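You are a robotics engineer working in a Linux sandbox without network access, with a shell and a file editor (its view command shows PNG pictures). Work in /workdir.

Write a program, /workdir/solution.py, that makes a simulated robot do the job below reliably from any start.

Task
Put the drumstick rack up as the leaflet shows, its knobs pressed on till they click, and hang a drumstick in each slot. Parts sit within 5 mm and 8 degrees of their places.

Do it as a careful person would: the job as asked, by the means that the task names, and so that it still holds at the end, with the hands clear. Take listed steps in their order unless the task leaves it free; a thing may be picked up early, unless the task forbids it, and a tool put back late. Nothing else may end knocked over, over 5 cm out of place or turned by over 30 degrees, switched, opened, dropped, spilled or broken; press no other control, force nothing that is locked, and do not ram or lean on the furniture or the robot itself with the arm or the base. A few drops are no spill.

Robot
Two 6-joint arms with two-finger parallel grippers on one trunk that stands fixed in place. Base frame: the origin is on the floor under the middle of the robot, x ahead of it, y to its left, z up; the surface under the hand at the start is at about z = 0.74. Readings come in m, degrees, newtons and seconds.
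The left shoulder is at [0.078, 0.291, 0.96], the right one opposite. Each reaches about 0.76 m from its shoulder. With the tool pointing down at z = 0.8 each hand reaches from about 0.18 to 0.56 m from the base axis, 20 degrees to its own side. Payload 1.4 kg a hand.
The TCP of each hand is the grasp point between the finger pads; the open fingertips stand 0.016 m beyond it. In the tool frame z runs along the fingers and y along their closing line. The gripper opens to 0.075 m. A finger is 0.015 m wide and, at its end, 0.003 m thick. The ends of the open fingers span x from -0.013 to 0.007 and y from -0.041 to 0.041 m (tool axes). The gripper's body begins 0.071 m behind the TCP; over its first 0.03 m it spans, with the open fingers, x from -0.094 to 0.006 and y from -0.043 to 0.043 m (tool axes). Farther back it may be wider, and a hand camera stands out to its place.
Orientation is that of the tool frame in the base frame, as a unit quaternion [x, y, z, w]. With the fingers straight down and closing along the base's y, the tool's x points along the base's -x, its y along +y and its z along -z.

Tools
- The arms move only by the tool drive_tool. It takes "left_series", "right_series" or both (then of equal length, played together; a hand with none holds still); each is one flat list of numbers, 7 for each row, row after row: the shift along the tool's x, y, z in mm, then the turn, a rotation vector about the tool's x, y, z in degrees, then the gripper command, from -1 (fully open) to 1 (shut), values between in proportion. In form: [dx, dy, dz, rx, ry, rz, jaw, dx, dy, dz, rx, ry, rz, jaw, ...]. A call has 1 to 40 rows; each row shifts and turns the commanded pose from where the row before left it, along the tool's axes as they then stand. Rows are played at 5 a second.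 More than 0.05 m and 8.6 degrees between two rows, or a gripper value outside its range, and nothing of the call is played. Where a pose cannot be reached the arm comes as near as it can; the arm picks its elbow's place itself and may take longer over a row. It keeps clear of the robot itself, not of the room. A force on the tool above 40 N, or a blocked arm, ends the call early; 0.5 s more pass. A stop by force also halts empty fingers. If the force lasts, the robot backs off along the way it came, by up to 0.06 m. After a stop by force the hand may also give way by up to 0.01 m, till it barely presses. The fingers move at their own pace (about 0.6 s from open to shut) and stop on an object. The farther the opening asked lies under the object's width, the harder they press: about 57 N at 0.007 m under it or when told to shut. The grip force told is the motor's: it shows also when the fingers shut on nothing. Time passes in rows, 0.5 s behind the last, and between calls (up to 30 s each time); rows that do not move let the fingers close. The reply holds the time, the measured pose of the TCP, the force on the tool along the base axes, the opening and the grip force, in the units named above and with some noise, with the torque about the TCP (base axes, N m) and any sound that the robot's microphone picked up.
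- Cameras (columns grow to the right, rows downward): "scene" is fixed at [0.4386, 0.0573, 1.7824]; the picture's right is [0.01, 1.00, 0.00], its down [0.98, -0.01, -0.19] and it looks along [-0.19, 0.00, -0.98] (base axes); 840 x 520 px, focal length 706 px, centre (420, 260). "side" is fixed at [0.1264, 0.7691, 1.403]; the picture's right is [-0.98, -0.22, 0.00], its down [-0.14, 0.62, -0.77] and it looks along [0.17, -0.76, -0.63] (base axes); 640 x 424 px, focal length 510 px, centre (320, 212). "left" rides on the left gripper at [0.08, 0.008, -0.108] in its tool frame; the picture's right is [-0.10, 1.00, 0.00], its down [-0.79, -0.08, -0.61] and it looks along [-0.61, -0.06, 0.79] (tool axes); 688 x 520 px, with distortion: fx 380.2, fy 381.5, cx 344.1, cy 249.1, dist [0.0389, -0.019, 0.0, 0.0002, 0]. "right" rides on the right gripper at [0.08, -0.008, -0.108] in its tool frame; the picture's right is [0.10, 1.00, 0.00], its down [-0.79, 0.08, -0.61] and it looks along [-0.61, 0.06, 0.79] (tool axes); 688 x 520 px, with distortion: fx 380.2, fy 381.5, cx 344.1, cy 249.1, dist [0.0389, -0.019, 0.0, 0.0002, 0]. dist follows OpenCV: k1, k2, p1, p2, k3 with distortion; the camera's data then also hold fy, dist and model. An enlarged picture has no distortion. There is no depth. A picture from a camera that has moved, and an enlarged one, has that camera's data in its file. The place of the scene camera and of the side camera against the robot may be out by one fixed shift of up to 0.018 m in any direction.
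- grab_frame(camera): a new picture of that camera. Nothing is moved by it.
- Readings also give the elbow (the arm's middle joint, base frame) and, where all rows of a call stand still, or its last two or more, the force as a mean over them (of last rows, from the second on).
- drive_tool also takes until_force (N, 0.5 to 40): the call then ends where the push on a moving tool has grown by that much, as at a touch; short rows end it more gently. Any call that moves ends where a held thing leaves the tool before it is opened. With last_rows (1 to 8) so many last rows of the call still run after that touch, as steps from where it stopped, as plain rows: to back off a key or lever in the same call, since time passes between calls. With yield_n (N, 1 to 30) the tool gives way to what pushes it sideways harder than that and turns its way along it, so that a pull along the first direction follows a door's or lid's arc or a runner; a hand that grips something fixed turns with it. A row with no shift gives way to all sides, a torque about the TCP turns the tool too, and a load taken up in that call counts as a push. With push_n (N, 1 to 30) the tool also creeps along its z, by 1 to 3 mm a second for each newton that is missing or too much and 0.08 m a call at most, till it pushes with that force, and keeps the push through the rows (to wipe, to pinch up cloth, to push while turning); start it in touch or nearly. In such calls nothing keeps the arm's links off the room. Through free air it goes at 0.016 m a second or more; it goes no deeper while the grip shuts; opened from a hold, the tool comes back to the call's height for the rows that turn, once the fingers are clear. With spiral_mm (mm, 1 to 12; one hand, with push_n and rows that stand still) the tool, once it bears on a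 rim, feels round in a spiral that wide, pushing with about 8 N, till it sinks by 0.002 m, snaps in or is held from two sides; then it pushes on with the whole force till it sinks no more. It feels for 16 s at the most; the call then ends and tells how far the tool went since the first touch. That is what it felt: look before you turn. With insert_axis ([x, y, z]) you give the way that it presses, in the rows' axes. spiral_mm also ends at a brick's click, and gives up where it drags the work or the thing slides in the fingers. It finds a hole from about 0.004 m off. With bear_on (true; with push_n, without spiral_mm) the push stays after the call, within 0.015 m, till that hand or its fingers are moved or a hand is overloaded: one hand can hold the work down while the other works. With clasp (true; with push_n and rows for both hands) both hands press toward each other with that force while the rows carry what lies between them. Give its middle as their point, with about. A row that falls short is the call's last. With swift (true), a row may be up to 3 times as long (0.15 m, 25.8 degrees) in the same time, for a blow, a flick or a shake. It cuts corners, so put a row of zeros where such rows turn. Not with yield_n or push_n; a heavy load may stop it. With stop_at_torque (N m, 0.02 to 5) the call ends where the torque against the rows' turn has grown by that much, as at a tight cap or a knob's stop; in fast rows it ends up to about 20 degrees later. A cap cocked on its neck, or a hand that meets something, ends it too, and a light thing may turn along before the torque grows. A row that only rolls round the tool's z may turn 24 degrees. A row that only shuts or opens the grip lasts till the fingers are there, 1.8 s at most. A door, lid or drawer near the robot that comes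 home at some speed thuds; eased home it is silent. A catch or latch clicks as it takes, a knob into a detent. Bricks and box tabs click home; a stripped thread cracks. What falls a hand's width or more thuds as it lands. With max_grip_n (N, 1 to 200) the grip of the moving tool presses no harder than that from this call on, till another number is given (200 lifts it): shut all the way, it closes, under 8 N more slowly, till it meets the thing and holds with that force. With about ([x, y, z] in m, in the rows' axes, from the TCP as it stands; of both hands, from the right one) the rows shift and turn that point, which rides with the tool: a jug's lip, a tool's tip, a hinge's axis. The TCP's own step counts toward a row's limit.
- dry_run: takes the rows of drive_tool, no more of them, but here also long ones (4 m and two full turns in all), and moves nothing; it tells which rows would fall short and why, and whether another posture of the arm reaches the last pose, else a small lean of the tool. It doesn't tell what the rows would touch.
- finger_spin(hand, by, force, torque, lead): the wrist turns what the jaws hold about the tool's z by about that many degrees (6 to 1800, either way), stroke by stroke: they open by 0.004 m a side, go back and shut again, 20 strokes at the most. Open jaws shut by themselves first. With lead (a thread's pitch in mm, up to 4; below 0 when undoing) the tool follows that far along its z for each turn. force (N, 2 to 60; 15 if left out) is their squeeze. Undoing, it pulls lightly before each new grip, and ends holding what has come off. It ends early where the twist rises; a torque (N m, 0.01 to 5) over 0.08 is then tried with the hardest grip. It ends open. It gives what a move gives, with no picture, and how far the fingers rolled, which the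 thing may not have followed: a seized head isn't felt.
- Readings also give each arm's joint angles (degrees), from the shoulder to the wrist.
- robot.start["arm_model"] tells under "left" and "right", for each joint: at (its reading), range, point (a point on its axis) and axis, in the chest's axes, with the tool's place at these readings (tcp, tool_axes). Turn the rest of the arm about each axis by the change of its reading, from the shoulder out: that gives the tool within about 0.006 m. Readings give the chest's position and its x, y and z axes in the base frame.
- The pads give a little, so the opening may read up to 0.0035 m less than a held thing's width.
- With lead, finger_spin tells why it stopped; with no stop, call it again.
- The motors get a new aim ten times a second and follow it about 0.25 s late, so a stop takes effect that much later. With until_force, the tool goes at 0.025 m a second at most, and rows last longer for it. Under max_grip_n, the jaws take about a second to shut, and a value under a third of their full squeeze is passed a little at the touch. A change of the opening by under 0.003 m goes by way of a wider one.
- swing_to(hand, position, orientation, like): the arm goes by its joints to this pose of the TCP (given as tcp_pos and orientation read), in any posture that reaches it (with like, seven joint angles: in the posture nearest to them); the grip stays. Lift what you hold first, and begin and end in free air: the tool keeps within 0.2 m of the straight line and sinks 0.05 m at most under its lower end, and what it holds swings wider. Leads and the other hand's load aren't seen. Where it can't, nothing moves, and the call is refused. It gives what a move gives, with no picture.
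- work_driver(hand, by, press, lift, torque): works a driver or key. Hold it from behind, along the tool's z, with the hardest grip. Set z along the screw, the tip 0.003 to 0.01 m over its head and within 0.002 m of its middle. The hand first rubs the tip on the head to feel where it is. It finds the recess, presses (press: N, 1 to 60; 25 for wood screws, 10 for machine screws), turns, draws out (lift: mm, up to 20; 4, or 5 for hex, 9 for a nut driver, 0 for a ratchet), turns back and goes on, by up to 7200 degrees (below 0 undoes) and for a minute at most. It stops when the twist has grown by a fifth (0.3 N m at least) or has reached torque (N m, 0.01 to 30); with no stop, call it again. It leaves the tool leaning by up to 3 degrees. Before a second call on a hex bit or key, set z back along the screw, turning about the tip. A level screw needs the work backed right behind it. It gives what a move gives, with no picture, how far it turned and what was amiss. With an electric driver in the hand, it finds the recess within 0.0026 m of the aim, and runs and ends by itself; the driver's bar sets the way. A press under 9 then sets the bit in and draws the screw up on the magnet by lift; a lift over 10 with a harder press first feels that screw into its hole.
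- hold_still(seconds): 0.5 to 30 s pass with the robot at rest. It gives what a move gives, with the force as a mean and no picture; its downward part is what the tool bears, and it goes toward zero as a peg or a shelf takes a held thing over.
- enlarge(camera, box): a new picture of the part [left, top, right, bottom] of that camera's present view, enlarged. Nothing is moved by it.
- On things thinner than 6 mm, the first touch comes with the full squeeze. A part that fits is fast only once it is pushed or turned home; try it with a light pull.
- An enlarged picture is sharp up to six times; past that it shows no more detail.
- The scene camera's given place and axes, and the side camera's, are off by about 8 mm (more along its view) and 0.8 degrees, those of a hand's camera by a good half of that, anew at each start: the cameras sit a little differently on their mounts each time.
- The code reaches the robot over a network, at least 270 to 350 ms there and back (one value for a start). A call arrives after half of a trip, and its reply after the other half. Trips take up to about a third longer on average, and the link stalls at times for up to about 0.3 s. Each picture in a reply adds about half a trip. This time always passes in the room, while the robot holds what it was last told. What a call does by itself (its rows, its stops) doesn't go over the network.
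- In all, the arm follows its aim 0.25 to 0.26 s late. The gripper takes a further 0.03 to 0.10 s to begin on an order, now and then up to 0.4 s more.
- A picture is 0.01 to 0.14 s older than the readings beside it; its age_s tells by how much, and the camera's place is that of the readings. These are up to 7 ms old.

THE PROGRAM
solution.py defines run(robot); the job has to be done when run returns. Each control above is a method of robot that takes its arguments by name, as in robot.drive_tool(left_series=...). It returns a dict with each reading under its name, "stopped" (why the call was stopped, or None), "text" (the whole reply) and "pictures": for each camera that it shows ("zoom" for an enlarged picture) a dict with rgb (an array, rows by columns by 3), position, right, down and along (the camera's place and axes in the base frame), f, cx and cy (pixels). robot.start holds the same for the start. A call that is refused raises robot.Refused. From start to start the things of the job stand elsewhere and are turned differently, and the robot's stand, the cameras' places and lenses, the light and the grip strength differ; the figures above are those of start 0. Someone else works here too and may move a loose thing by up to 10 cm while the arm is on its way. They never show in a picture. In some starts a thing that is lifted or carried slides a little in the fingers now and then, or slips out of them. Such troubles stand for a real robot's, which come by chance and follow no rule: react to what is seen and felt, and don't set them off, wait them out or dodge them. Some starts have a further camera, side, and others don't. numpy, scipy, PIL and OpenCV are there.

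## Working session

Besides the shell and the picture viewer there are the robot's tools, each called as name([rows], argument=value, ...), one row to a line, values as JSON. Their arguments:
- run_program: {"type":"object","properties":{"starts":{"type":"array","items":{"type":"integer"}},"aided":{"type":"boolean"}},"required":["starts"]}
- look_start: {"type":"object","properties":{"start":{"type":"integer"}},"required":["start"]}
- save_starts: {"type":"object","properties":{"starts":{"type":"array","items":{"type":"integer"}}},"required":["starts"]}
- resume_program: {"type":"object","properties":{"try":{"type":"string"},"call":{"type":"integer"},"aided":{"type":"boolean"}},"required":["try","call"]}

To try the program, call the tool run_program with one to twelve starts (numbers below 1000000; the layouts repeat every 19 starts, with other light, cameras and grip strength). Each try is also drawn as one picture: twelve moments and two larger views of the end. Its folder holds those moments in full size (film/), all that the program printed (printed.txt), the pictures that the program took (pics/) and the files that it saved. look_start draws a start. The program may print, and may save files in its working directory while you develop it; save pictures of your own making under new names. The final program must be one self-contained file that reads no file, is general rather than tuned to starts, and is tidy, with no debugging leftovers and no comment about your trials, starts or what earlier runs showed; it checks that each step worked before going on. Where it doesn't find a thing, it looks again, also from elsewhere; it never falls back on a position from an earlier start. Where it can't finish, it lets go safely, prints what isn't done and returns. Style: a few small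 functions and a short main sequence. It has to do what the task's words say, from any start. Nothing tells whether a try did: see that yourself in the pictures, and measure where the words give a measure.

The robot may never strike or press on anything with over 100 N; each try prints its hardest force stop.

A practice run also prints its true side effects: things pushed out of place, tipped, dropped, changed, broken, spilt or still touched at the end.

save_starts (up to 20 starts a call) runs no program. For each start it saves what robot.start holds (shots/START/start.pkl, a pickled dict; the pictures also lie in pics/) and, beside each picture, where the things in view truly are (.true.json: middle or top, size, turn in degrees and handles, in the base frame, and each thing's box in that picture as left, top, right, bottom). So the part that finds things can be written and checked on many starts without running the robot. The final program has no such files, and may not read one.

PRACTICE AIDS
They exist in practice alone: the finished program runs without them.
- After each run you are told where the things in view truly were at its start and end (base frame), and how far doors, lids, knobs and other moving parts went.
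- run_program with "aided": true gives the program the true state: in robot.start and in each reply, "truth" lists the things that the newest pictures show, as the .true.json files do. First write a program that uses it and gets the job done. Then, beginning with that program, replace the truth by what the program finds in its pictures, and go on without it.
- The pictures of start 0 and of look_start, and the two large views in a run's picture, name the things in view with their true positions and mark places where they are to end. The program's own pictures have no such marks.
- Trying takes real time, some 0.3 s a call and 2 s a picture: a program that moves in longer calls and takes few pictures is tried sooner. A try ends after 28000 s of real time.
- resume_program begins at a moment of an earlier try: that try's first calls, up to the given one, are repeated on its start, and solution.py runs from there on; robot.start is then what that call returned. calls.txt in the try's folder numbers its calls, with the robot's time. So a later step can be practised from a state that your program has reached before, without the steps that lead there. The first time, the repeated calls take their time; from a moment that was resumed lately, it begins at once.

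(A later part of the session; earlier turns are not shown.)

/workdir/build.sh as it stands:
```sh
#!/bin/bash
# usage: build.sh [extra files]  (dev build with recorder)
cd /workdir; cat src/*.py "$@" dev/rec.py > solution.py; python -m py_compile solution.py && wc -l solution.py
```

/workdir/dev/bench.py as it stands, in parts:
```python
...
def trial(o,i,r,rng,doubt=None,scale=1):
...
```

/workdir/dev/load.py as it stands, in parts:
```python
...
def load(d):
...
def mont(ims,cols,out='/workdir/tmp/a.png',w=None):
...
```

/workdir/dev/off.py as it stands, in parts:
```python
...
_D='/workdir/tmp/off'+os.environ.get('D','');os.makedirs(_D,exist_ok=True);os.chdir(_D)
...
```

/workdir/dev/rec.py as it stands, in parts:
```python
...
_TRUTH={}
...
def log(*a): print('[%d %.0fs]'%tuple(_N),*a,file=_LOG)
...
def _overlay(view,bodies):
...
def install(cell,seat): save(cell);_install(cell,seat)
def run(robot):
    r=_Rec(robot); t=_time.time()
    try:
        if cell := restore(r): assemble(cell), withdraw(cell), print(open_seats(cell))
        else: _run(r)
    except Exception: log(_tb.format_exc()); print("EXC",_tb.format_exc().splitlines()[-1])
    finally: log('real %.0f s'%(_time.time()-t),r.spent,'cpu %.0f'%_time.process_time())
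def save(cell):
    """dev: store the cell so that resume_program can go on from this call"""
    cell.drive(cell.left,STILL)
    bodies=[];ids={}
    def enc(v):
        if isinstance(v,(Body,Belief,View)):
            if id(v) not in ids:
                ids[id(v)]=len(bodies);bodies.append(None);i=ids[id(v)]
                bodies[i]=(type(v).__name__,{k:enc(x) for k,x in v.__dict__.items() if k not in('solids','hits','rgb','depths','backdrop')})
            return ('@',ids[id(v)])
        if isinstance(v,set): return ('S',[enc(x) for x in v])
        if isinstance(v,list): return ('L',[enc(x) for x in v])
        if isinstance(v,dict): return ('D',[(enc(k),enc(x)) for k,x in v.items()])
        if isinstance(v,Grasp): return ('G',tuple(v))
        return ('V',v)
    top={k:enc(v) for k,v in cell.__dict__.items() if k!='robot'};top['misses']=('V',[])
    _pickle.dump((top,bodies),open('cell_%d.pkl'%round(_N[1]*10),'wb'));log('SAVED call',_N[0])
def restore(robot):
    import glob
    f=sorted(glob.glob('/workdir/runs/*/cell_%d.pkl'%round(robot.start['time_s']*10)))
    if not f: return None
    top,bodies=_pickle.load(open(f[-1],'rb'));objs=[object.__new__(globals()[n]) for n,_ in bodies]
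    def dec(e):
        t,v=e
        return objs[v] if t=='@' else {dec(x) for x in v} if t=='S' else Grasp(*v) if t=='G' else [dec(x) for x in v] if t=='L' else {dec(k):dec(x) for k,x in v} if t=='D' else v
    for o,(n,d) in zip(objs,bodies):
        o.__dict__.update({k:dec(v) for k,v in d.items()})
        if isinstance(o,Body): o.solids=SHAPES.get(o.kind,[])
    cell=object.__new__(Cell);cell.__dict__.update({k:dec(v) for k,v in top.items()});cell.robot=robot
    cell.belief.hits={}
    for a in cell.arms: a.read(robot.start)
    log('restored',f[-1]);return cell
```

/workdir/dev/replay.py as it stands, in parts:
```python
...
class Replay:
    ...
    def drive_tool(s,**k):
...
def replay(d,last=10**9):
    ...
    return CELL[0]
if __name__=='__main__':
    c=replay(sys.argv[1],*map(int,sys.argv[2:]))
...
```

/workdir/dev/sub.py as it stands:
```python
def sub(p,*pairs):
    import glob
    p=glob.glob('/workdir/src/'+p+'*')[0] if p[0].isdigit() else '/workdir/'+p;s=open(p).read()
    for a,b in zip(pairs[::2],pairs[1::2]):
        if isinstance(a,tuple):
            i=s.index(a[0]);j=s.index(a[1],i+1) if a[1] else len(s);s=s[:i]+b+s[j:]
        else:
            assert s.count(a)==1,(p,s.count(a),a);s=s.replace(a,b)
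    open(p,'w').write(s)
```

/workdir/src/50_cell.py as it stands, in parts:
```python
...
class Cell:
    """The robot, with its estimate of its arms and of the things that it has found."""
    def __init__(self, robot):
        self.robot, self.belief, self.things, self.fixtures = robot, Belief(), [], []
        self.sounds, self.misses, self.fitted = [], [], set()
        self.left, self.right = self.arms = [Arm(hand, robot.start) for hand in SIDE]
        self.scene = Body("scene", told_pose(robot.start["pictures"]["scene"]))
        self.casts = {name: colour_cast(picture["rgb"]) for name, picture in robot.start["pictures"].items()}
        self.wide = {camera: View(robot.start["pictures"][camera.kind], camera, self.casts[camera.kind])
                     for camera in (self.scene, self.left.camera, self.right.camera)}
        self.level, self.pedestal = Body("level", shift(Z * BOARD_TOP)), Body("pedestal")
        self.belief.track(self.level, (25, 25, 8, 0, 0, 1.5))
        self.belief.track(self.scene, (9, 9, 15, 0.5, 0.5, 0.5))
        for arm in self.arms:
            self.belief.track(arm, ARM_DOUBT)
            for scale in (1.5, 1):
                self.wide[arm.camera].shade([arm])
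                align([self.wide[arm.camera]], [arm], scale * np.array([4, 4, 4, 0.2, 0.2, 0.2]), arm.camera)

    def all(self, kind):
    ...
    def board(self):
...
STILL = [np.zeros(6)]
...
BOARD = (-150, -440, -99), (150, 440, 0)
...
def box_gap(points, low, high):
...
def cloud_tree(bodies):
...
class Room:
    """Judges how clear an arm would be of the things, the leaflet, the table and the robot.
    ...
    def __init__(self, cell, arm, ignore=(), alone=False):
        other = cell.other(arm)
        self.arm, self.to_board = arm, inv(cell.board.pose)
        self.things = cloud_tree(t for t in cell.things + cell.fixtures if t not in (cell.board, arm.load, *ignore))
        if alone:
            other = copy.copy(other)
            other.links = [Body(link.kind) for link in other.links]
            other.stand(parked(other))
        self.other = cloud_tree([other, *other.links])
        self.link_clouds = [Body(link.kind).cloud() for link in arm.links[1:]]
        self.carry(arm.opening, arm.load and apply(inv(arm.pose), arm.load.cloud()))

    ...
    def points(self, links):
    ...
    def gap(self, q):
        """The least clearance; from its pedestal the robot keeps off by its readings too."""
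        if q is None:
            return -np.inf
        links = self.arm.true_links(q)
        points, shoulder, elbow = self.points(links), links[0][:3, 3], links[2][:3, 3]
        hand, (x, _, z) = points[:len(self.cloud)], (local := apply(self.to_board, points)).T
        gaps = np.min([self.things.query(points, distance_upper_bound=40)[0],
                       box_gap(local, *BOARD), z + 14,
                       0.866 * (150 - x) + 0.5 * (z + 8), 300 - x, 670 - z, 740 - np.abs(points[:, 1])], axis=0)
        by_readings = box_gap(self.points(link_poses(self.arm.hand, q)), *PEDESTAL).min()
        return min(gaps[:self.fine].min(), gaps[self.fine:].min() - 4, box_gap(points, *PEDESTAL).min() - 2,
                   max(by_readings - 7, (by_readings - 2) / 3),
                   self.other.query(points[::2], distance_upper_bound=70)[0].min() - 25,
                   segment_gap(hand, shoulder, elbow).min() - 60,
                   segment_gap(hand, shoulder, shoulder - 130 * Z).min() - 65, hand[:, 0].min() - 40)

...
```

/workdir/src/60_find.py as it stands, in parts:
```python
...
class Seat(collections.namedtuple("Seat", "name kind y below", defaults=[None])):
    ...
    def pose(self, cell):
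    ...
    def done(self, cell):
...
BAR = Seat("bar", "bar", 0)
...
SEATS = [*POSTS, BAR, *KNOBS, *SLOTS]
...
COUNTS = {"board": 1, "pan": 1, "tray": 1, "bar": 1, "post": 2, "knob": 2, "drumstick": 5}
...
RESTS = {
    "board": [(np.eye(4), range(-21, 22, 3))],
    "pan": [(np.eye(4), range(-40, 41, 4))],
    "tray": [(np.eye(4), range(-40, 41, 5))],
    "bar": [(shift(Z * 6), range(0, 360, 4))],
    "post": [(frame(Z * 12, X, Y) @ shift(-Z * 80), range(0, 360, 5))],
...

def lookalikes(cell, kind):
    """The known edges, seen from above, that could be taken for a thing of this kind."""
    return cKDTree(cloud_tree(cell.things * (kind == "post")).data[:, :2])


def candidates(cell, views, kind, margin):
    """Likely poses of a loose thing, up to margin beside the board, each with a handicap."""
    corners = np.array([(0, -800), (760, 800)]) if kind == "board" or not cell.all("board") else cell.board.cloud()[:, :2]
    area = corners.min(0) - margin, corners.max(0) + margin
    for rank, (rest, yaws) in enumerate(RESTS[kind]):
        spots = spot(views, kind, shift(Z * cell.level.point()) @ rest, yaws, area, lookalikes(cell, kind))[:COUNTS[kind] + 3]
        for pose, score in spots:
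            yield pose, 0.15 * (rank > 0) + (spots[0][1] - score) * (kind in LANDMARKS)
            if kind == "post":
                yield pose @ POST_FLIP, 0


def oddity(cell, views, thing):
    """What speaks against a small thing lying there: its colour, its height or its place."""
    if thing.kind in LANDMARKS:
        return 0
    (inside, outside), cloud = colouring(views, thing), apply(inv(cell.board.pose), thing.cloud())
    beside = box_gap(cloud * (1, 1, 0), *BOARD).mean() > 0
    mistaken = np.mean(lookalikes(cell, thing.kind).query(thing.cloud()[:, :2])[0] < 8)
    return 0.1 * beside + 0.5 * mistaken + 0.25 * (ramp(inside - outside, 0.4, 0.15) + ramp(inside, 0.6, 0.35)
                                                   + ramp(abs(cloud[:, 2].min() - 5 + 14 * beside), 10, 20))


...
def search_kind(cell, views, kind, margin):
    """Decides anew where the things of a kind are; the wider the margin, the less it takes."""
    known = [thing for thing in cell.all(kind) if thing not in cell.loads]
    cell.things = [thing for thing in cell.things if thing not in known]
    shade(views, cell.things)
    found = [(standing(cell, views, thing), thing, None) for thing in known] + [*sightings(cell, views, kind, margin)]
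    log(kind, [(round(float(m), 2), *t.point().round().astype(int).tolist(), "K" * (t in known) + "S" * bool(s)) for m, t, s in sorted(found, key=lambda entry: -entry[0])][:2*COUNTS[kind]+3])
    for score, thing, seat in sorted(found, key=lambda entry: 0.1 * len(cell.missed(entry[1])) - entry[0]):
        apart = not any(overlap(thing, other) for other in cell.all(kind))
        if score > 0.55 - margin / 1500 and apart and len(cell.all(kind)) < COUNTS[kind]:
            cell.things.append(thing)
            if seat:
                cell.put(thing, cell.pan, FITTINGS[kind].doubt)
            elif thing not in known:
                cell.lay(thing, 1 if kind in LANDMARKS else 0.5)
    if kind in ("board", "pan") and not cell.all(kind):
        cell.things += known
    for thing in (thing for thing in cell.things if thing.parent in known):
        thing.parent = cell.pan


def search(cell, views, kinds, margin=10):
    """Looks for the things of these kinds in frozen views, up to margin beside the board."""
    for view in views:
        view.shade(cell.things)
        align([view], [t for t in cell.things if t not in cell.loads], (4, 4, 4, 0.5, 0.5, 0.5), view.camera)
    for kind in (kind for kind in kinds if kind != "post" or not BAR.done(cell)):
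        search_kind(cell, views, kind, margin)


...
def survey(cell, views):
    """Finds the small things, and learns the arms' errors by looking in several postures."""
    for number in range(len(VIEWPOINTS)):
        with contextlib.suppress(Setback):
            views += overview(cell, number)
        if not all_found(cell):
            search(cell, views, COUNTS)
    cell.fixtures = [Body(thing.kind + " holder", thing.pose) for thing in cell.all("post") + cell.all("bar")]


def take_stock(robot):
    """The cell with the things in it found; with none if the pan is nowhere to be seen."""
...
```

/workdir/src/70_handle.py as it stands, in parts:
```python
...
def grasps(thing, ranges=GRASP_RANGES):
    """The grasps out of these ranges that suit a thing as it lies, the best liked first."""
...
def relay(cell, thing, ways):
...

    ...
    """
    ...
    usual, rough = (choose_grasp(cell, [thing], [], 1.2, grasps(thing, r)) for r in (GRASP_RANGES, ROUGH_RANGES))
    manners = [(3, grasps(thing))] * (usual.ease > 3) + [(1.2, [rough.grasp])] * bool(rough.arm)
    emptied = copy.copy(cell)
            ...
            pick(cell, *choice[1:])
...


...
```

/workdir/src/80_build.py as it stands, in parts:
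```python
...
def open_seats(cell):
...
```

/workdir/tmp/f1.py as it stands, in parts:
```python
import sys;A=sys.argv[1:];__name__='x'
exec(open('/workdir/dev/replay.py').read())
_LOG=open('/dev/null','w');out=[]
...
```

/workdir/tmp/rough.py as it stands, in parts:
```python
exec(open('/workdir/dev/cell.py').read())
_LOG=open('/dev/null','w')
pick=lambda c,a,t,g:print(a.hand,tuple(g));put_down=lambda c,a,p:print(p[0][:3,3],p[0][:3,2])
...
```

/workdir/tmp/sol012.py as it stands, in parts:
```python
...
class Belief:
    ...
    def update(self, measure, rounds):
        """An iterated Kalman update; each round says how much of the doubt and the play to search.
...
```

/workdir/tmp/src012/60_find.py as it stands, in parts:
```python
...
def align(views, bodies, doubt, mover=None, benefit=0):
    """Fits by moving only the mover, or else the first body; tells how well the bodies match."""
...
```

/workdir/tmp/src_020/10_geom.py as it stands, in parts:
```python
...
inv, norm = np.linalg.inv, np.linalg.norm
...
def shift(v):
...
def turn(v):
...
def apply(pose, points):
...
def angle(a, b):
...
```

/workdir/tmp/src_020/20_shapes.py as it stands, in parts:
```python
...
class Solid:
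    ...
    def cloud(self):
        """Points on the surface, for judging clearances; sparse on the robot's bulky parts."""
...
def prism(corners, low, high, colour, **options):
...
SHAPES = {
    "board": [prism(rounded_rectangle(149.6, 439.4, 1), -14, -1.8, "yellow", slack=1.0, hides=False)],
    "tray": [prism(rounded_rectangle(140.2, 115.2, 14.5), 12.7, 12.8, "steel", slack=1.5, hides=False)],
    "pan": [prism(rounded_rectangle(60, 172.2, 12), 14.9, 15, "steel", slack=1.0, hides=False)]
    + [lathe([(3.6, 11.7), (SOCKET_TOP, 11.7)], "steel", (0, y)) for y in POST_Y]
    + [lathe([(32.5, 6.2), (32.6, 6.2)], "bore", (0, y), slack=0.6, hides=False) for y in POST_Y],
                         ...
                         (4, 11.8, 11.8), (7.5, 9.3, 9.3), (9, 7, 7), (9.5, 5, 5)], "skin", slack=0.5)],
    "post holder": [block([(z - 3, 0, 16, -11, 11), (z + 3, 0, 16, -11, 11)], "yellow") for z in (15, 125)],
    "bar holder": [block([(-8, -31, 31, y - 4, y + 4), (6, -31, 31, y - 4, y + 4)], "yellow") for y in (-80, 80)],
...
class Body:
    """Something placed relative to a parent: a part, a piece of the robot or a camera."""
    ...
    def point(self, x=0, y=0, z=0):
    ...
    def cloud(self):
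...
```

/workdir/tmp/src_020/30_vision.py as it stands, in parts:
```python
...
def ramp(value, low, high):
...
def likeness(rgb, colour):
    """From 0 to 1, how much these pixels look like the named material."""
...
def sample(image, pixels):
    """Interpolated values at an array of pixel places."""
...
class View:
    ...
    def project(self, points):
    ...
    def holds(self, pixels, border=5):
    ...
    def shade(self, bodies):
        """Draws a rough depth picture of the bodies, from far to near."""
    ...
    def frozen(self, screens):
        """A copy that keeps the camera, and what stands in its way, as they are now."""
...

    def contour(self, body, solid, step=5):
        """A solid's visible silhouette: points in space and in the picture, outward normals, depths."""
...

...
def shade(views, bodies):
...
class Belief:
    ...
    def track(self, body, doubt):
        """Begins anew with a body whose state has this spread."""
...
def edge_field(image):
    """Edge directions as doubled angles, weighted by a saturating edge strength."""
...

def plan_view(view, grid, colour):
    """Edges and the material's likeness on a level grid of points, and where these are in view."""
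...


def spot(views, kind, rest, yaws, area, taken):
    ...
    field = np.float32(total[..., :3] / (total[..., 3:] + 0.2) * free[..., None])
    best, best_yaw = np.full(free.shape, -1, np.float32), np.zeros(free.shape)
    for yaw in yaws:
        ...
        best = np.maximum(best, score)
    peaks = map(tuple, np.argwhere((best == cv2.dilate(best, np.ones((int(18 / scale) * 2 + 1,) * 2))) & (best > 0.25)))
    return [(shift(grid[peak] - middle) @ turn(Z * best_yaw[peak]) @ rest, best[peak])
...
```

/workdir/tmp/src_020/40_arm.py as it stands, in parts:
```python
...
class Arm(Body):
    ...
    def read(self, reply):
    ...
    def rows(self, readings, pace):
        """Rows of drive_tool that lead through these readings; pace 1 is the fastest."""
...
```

```bash
cd /workdir && cat > tmp/e1.py <<'E'
exec(open('/workdir/dev/sub.py').read())
sub('70','''[(3, grasps(thing))] * (usual.ease > 3) +''','''[(3, grasps(thing))] * bool(usual.ease > 3) +''')
sub('30','''    def contour(self''','''    def blanked(self, bodies):
        """A frozen copy that shows nothing where these bodies are."""
        view = self.frozen(bodies)
        view.backdrop *= view.backdrop == 1e5
        return view

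    def contour(self''',
('def plan_view','    best, best_yaw'),
'''def plan_view(views, grid, colour):
    """Edges and the material's likeness on a level grid of points, as a mean over the views that show them."""
    total = np.zeros((*grid.shape[:2], 4), np.float32)
    for view in views:
        pixels, depth = view.project(grid)
        seen = view.holds(pixels) & (depth > 30) & (sample(cv2.erode(view.depths, np.ones((5, 5))), pixels) > depth + 10)
        blur = 0.4 * norm(grid[0, 1] - grid[0, 0]) * view.f / max(np.median(depth), 200)
        flat = sample(cv2.GaussianBlur(view.rgb, (0, 0), blur), pixels)
        total += np.dstack([edge_field(flat), likeness(flat, colour) - 0.4, seen]) * seen[..., None]
    return total[..., :3] / (total[..., 3:] + 0.2)


def spot(views, earlier, kind, rest, yaws, area, taken):
    """Likely poses and their scores, best first, of a thing that rests as given in the area.

    What the earlier views show too, or lies at the taken points, does not count.
    """
    scale, middle = np.clip(np.ptp(Body(kind).cloud()) / 80, 2.5, 6), Z * Body(kind, rest).middle()
    xs, ys = (np.arange(low, high, scale) for low, high in zip(*area))
    grid = np.dstack([*np.meshgrid(xs, ys), np.zeros((len(ys), len(xs)))]) + middle
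    free, colour = taken.query(grid[..., :2], distance_upper_bound=7)[0] > 7, SHAPES[kind][0].colour
    field = (plan_view(views, grid, colour) - plan_view(earlier, grid, colour)) * free[..., None]
''','(best > 0.25)','(best > (0.08 if earlier else 0.25))')
sub('50','''        self.sounds, self.misses, self.fitted = [], [], set()
''','''        self.sounds, self.misses, self.fitted, self.first_views, self.first_places = [], [], set(), [], {}
''')
sub('60',('def lookalikes','def candidates'),
'''def lookalikes(cell, kind):
    """Where other edges could be taken for a thing of this kind: views without it, and things not in those."""
    if kind != "post":
        return [], cKDTree(np.zeros((1, 2)))
    moved = [thing for thing in cell.things if norm(thing.state - cell.first_places.get(thing, 0)) > 3]
    return cell.first_views, cKDTree(cloud_tree(moved).data[:, :2])


''',
'''    for rank, (rest, yaws) in enumerate(RESTS[kind]):
        spots = spot(views, kind, shift(Z * cell.level.point()) @ rest, yaws, area, lookalikes(cell, kind))[:COUNTS[kind] + 3]
''','''    earlier, taken = lookalikes(cell, kind)
    for rank, (rest, yaws) in enumerate(RESTS[kind]):
        spots = spot(views, earlier, kind, shift(Z * cell.level.point()) @ rest, yaws, area, taken)[:COUNTS[kind] + 3]
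''',
'''    beside = box_gap(cloud * (1, 1, 0), *BOARD).mean() > 0
    mistaken = np.mean(lookalikes(cell, thing.kind).query(thing.cloud()[:, :2])[0] < 8)
''','''    beside, (earlier, taken) = box_gap(cloud * (1, 1, 0), *BOARD).mean() > 0, lookalikes(cell, thing.kind)
    then, now = (align(shown, [Body(thing.kind, thing.pose)], (1, 1, 1, 0, 0, 0)) for shown in (earlier, earlier and views))
    mistaken = max(np.mean(taken.query(thing.cloud()[:, :2])[0] < 8), ramp(then / (now + 0.01), 0.5, 0.85))
    log("   odd", thing.kind, thing.middle().round(), round(then, 2), round(now, 2), round(inside, 2), round(outside, 2)) if earlier else 0
''',
'''    shade(views, cell.things)
    found =''','''    shade(views + lookalikes(cell, kind)[0], cell.things)
    found =''',
'''    for view in views:
        view.shade(cell.things)
        align(''','''    for view in views + cell.first_views:
        view.shade(cell.things)
        align(''',
'''    for kind in (kind for kind in kinds if kind != "post" or not BAR.done(cell)):''','''    for kind in (kind for kind in kinds if kind != "post" or not BAR.done(cell)):''',
'''cell.all("post") + cell.all("bar")]
''','''cell.all("post") + cell.all("bar")]
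    cell.first_places = {thing: thing.state for thing in cell.things}
    cell.first_views = [view.blanked(cell.all("post")) for view in views]
''')
E
python tmp/e1.py; grep -n "def search(" -A9 src/60_find.py
```

```text
192:def search(cell, views, kinds, margin=10):
193-    """Looks for the things of these kinds in frozen views, up to margin beside the board."""
194-    for view in views + cell.first_views:
195-        view.shade(cell.things)
196-        align([view], [t for t in cell.things if t not in cell.loads], (4, 4, 4, 0.5, 0.5, 0.5), view.camera)
197-    for kind in (kind for kind in kinds if kind != "post" or not BAR.done(cell)):
198-        search_kind(cell, views, kind, margin)
199-
200-
201-def overview(cell, number):
```

```bash
cd /workdir && cat > tmp/e1.py <<'E'
exec(open('/workdir/dev/sub.py').read())
sub('60','for view in views + cell.first_views:','for view in views + cell.first_views * (not BAR.done(cell)):')
E
python tmp/e1.py; ./build.sh; cat > tmp/sv.py <<'E'
# replay surveys and store the frozen views
__name__='x';exec(open('/workdir/dev/replay.py').read());__name__='__main__'
for k in (Body,View,Solid): k.__module__='__main__'
_LOG=open('/dev/null','w');_sv=survey
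def survey(c,v):
    _sv(c,v);T={t['name']:t for r in c.robot._r.R for t in r[3].get('truth') or []}
    for w in v: w.rgb=w.rgb.astype('f2');w.depths=0
    pickle.dump((v,[Body(t.kind,t.pose) for t in c.things],T),open(f'/workdir/tmp/sv_{d}.pkl','wb'));raise Done
for d in sys.argv[1:]: replay(d,40)
E
(D=0 python tmp/sv.py 019_start{100,114,115,116,117,118} 020_start{133,141} > tmp/o0.txt 2>&1 & D=1 python tmp/sv.py 019_start{120,121,122,124,128,130} 020_start{144,145} > tmp/o1.txt 2>&1; wait); cat tmp/o0.txt tmp/o1.txt; ls tmp/sv_*
```

```text
1941 solution.py
tmp/sv_019_start100.pkl
tmp/sv_019_start114.pkl
tmp/sv_019_start115.pkl
tmp/sv_019_start116.pkl
tmp/sv_019_start117.pkl
tmp/sv_019_start118.pkl
tmp/sv_019_start120.pkl
tmp/sv_019_start121.pkl
tmp/sv_019_start122.pkl
tmp/sv_019_start124.pkl
tmp/sv_019_start128.pkl
tmp/sv_019_start130.pkl
tmp/sv_020_start133.pkl
tmp/sv_020_start141.pkl
tmp/sv_020_start144.pkl
tmp/sv_020_start145.pkl
```

```bash
cd /workdir && cat > tmp/lf.py <<'E'
exec(open('/workdir/dev/off.py').read())
import glob
SHAPES['leaflet']=[prism([(0,-210),(297,-210),(297,210),(0,210)],-3,0,'steel',slack=1.5,hides=False)]
ims=[]
for f in sorted(glob.glob('/workdir/tmp/sv_*')):
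    V,th,T=pickle.load(open(f,'rb'));b=[t for t in th if t.kind=='board'][0]
    for v in V: v.rgb=v.rgb.astype('f4')
    shade(V,th);L=Body('leaflet',b.pose@shift([158,-30,-12])@turn(-Y*62));t0=time.time()
    m=align(V,[L],(6,50,2,0,2,1.5));tr=T.get('drumstick rack leaflet');tr=tr and (np.array(tr['centre'])-T['long yellow board']['centre'])*1000
    print(f[-12:],len(V),round(m,2),apply(inv(b.pose),L.point()).round(),round(angle(L.axis,Z),1),tr,'%.1f'%(time.time()-t0))
    if len(ims)<8: ims+=[_overlay(V[k],[L]) for k in (0,2,6,len(V)-1)]
mont(ims,4,w=400)
E
python tmp/lf.py
```

```text
start100.pkl 11 0.76 [150. -28.  -2.] 56.8 [255. -28. 118.] 0.2
start114.pkl 11 0.77 [151. -10.  -3.] 57.4 [254. -11. 118.] 0.2
start115.pkl 10 0.91 [154.   0.  -5.] 59.3 [250.   0. 118.] 0.2
start116.pkl 11 0.84 [148.   2.  -2.] 55.7 [250.   0. 118.] 0.2
start117.pkl 11 0.88 [152.  -0.  -4.] 59.6 [250.   0. 118.] 0.2
start118.pkl 11 0.8 [150. -16.  -2.] 58.7 [255. -15. 118.] 0.2
start120.pkl 10 0.9 [154.   1.  -5.] 59.5 [250.   0. 118.] 0.2
start121.pkl 11 0.8 [149.   1.  -3.] 57.3 [250.   0. 118.] 0.2
start122.pkl 10 0.77 [151. -40.  -3.] 56.6 [258. -42. 118.] 0.1
start124.pkl 11 0.8 [150.   1.  -2.] 57.4 [250.   0. 118.] 0.2
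start128.pkl 11 0.74 [150. -27.  -2.] 56.2 [259. -29. 118.] 0.2
start130.pkl 11 0.87 [151.   1.  -4.] 59.5 [250.   0. 118.] 0.2
start133.pkl 11 0.75 [150. -10.  -3.] 57.3 [260. -11. 118.] 0.2
start141.pkl 10 0.69 [154. -41.  -5.] 57.4 [264. -41. 118.] 0.1
start144.pkl 11 0.8 [ 151. -116.   -3.] 56.3 [ 262. -118.  118.] 0.1
start145.pkl 11 0.8 [150. -35.  -2.] 56.6 [261. -35. 118.] 0.2
```

```bash
cd /workdir && cat > tmp/e1.py <<'E'
exec(open('/workdir/dev/sub.py').read())
sub('20','''    "post holder":''','''    "leaflet": [prism([(0, -210), (297, -210), (297, 210), (0, 210)], -3, 0, "paper", slack=1.5, hides=False)],
    "post holder":''')
sub('50','''        self.belief.track(self.level,''','''        self.leaflet = (0, np.inf)
        self.belief.track(self.level,''',
'self.arm, self.to_board = arm, inv(cell.board.pose)','self.arm, self.to_board, self.leaflet = arm, inv(cell.board.pose), cell.leaflet',
('        hand, (x, _, z) =','        by_readings'),
'''        hand, (x, y, z) = points[:len(self.cloud)], (local := apply(self.to_board, points)).T
        beside_leaflet = np.minimum(np.abs(y - self.leaflet[0]) - self.leaflet[1], 400 - z)
        gaps = np.min([self.things.query(points, distance_upper_bound=40)[0], box_gap(local, *BOARD), z + 14,
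                       np.maximum(0.866 * (150 - x) + 0.5 * (z + 8), beside_leaflet),
                       300 - x, 670 - z, 740 - np.abs(points[:, 1])], axis=0)
''')
sub('60','def survey(','''def find_leaflet(cell, views):
    """Notes the middle and half the width of the stretch behind the board where the leaflet leans."""
    leaflet = Body("leaflet", cell.board.pose @ shift([153, 0, -5]) @ turn(-Y * 59))
    if align(views, [leaflet], (6, 65, 2, 0, 2, 1.5)) > 0.6:
        cell.leaflet = apply(inv(cell.board.pose), leaflet.point())[1], 220


def survey(''','''    cell.fixtures =''','''    find_leaflet(cell, views)
    cell.fixtures =''')
sub('dev/rec.py','''def run(robot):''','''_search_kind=search_kind
def _slim(v): return dict(f=v.f,centre=v.centre,size=v.size,rgb=_cv2.imencode('.png',np.uint16(v.rgb*4))[1],backdrop=_cv2.imencode('.png',np.uint16(np.minimum(v.backdrop,6e4)))[1],pose=v.camera.pose)
def _fat(d):
    v=object.__new__(View);b=np.float32(_cv2.imdecode(d['backdrop'],-1));b[b==6e4]=1e5
    v.__dict__.update(f=d['f'],centre=d['centre'],size=d['size'],rgb=np.float32(_cv2.imdecode(d['rgb'],-1))/4,backdrop=b,depths=b,camera=Body('camera',d['pose']));return v
def search_kind(cell,views,kind,margin):
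    if kind=='post' and cell.first_views and len(cell.all('post'))<2 and _TRUTH:
        for v in views+cell.first_views:
            if not hasattr(v,'file'): v.file='view_%d_%d.pkl'%(v.n,v in cell.first_views);_pickle.dump(_slim(v),open(v.file,'wb'))
        _pickle.dump(([(v.file,v.camera.pose) for v in views],[(v.file,v.camera.pose) for v in cell.first_views],[(t.kind,t.pose) for t in cell.things],cell.level.pose,margin,[t for v in views for t in _TRUTH.get(v.n,[])]),open('search_%d.pkl'%_N[0],'wb'))
    _search_kind(cell,views,kind,margin)
def run(robot):''',
"if k!='robot'};top['misses']=('V',[])","if k not in('robot','first_views')};top['misses']=('V',[]);top['first_views']=('V',[])\n    if not __import__('os').path.exists('first.pkl'): _pickle.dump([_slim(v) for v in cell.first_views],open('first.pkl','wb'))",
"    cell.belief.hits={}\n","""    cell.belief.hits={};g=f[-1].rsplit('/',1)[0]+'/first.pkl'
    cell.first_views=[_fat(d) for d in _pickle.load(open(g,'rb'))] if __import__('os').path.exists(g) else []
    for n,v in enumerate(cell.first_views): v.n=n
    cell.__dict__.setdefault('leaflet',(0,np.inf));cell.__dict__.setdefault('first_places',{})
""")
E
python tmp/e1.py; cat > dev/gym.py <<'E'

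_drive=Cell.drive;_pick=pick;_D={};_relay=relay
def relay(*a):
    _D['relay']=True
    try: return _relay(*a)
    finally: _D['relay']=False
def pick(cell,arm,thing,grasp):
    if 'rng' not in _D:
        _D['rng']=np.random.default_rng(int(abs(cell.robot.start['left_tcp_pos'][0])*1e6+cell.robot.start['pictures']['scene']['f']*100));_D['left']=dict(zip(SEATS,_PLAN))
    _D['n']=None;seat=open_seats(cell)[0]
    if not _D.get('relay') and _D['left'][seat]>0: _D['n']=int(_D['rng'].integers(6,32))+(16 if grasp.hang else 0);_D['seat']=seat
    _pick(cell,arm,thing,grasp)
def _dr(c,arm,rows,**o):
    moving=sum(bool(r.any()) for r in rows)
    if arm.load and _D.get('n') and moving:
        if moving<_D['n']: _D['n']-=moving
        else:
            n,_D['n']=_D['n'],None;_drive(c,arm,rows[:n],**o);log('DROPPED',arm.load.kind,arm.load.middle(),arm.load.axis);_D['left'][_D['seat']]-=1
            c.robot.drive_tool(**{arm.hand+'_series':[v for j in (1-2*min(arm.opening+12,75)/75,)*3+(1,)*3 for v in (0,0,0,0,0,0,j)]});rows=STILL;o={}
    return _drive(c,arm,rows,**o)
Cell.drive=_dr
PATIENCE=6
E
printf '_PLAN=[2,2];del SEATS[2:]\n' > tmp/plan_post.py; ./build.sh; python - <<'E'
import re
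s=open('/workdir/tmp/lf.py').read()
s=s.replace("shift([158,-30,-12])@turn(-Y*62)","shift([153,0,-5])@turn(-Y*59)").replace("(6,50,","(6,65,");open('/workdir/tmp/lf.py','w').write(s)
E
python tmp/lf.py | cut -c1-70; cat > tmp/t1.py <<'E'
__name__='x';exec(open('/workdir/dev/replay.py').read())
_sv=survey
def survey(c,v):
    _sv(c,v);c.things.remove(c.all('post')[0]);t=time.time();search(c,v[:5],COUNTS,80);print(time.time()-t,c.leaflet,Room(c,c.left).gap(c.left.q));save(c);raise Done
replay('019_start117',40)
E
python tmp/t1.py | tail -22 | cut -c1-200; ./build.sh dev/gym.py tmp/plan_post.py
```

```text
1967 solution.py
start100.pkl 11 0.75 [149. -28.  -1.] 56.4 [255. -28. 118.] 0.2
start114.pkl 11 0.76 [149. -10.  -2.] 56.7 [254. -11. 118.] 0.2
start115.pkl 10 0.9 [152.   0.  -4.] 58.6 [250.   0. 118.] 0.2
start116.pkl 11 0.83 [148.   2.  -1.] 55.3 [250.   0. 118.] 0.2
start117.pkl 11 0.87 [151.  -0.  -3.] 59.1 [250.   0. 118.] 0.2
start118.pkl 11 0.8 [150. -16.  -2.] 58.3 [255. -15. 118.] 0.2
start120.pkl 10 0.9 [152.   1.  -3.] 59.0 [250.   0. 118.] 0.2
start121.pkl 11 0.79 [148.   1.  -2.] 56.6 [250.   0. 118.] 0.2
start122.pkl 10 0.77 [150. -40.  -2.] 56.1 [258. -42. 118.] 0.2
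start124.pkl 11 0.83 [151.   1.  -3.] 58.8 [250.   0. 118.] 0.2
start128.pkl 11 0.74 [149. -27.  -2.] 56.1 [259. -29. 118.] 0.2
start130.pkl 11 0.85 [149.   1.  -2.] 58.7 [250.   0. 118.] 0.2
start133.pkl 11 0.74 [150. -10.  -2.] 56.9 [260. -11. 118.] 0.2
start141.pkl 10 0.67 [152. -41.  -3.] 56.4 [264. -41. 118.] 0.2
start144.pkl 11 0.65 [149.  -9.  -1.] 55.9 [ 262. -118.  118.] 0.2
start145.pkl 11 0.79 [150. -35.  -2.] 56.0 [261. -35. 118.] 0.2
[23 61s]      err pan[-3.2, 1.0, -0.0] bar[-3.1, 0.0, 0.2]
[23 61s] board [(1.02, 367, 40, 754, 'K'), (0.86, 367, 40, 754, ''), (0.44, 368, -227, 754, ''), (0.42, 366, 94, 754, ''), (0.31, 366, 192, 754, '')]
[23 61s] pan [(1.06, 417, 21, 754, 'K'), (0.9, 417, 21, 754, ''), (0.15, 417, -46, 754, ''), (-0.27, 296, 56, 754, ''), (-0.36, 235, 44, 754, '')]
[23 61s] tray [(1.14, 363, 331, 754, 'K'), (0.98, 364, 330, 754, ''), (0.53, 307, 330, 754, ''), (0.2, 419, 331, 754, ''), (-0.05, 339, -37, 754, '')]
[23 61s] bar [(1.04, 272, 20, 762, 'K'), (0.89, 272, 20, 762, ''), (0.45, 272, -33, 762, ''), (0.38, 271, 73, 762, ''), (0.18, 272, -86, 762, '')]
[23 61s]    odd post [ 415. -209.  770.] 0.0 0.7 0.99 0.19
[23 61s]    odd post [ 423. -275.  770.] 0.0 0.64 1.0 0.24
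[23 61s]    odd post [ 415. -275.  770.] 0.0 0.7 0.99 0.19
[23 61s]    odd post [ 424. -210.  770.] 0.0 0.63 1.0 0.22
[23 61s]    odd post [ 415. -210.  770.] 0.0 0.69 0.99 0.19
[23 61s]    odd post [165. 334. 770.] 0.0 0.59 1.0 0.93
[23 61s]    odd post [165. 342. 768.] 0.0 0.57 1.0 0.93
[23 61s]    odd post [521.  -9. 755.] 0.46 0.55 1.0 0.64
[23 61s]    odd post [521.  -1. 756.] 0.46 0.54 1.0 0.63
[23 61s]    odd post [ 168. -348.  765.] 0.47 0.66 1.0 0.95
[23 61s]    odd post [ 153. -360.  771.] 0.0 0.0 1.0 0.0
[23 61s] post [(0.87, 339, -210, 770, 'K'), (0.7, 339, -275, 769, ''), (0.69, 339, -210, 769, ''), (0.63, 499, -209, 769, ''), (0.63, 499, -275, 769, ''), (0.17, 416, 171, 758, 'S'), (0.13, 418, -129,
[23 61s] knob [(1.1, 291, -242, 753, 'K'), (1.09, 478, -341, 752, 'K'), (0.88, 291, -242, 753, ''), (0.85, 479, -341, 753, ''), (0.73, 291, -242, 770, ''), (0.68, 479, -340, 770, ''), (0.57, 288, -252
[23 61s] drumstick [(0.99, 322, 364, 772, 'K'), (0.99, 271, 296, 772, 'K'), (0.96, 369, 296, 772, 'K'), (0.93, 403, 365, 772, 'K'), (0.89, 460, 297, 772, 'K'), (0.82, 322, 364, 773, ''), (0.82, 271, 2
9.696415901184082 (np.float64(-0.18081841874710136), 220) 32.469715089114324
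[24 63s] SAVED call 24
[24 63s] real 24 s {'drive_tool': [12, 0.0], 'grab_frame': [12, 0.0]} cpu 24
1990 solution.py
```

```bash
cd /workdir && cat > tmp/e1.py <<'E'
exec(open('/workdir/dev/sub.py').read())
sub('60',('    leaflet = Body("leaflet"','        cell.leaflet ='),
'''    guesses = [Body("leaflet", cell.board.pose @ shift([153, y, -5]) @ turn(-Y * 59)) for y in range(-150, 151, 50)]
    match, leaflet = max(((align(views, [g], (6, 25, 2, 0, 2, 1.5)), g) for g in guesses), key=lambda trial: trial[0])
    if match > 0.6:
''','''    return 0.1 * beside + 0.5 * mistaken + 0.25 * (ramp(inside - outside, 0.4, 0.15) + ramp(inside, 0.6, 0.35)
                                                   + ramp(abs(cloud[:, 2].min() - 5 + 14 * beside), 10, 20))''',
'''    faint = ramp(inside - outside, 0.4, 0.15) / (1 + bool(earlier)) + ramp(inside, 0.6, 0.35)
    return 0.1 * beside + 0.5 * mistaken + 0.25 * (faint + ramp(abs(cloud[:, 2].min() - 5 + 14 * beside), 10, 20))''')
s=open('/workdir/tmp/lf.py').read()
s=s[:s.index("    shade(V,th)")]+'''    shade(V,th)
    class c: board=b;leaflet=None
    find_leaflet(c,V);print(round(c.leaflet[0]),round((T['drumstick rack leaflet']['centre'][1]-T['long yellow board']['centre'][1])*1e3),end=' | ')
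'''
open('/workdir/tmp/lf.py','w').write(s)
E
python tmp/e1.py; ./build.sh dev/gym.py tmp/plan_post.py; python tmp/lf.py
```

```text
1991 solution.py
-28 -28 | -10 -11 | 0 0 | 2 0 | 0 0 | -16 -15 | 1 0 | 1 0 | -40 -42 | 1 0 | -27 -29 | 1 0 | -10 -11 | -40 -41 | -116 -118 | -35 -35 | 
```

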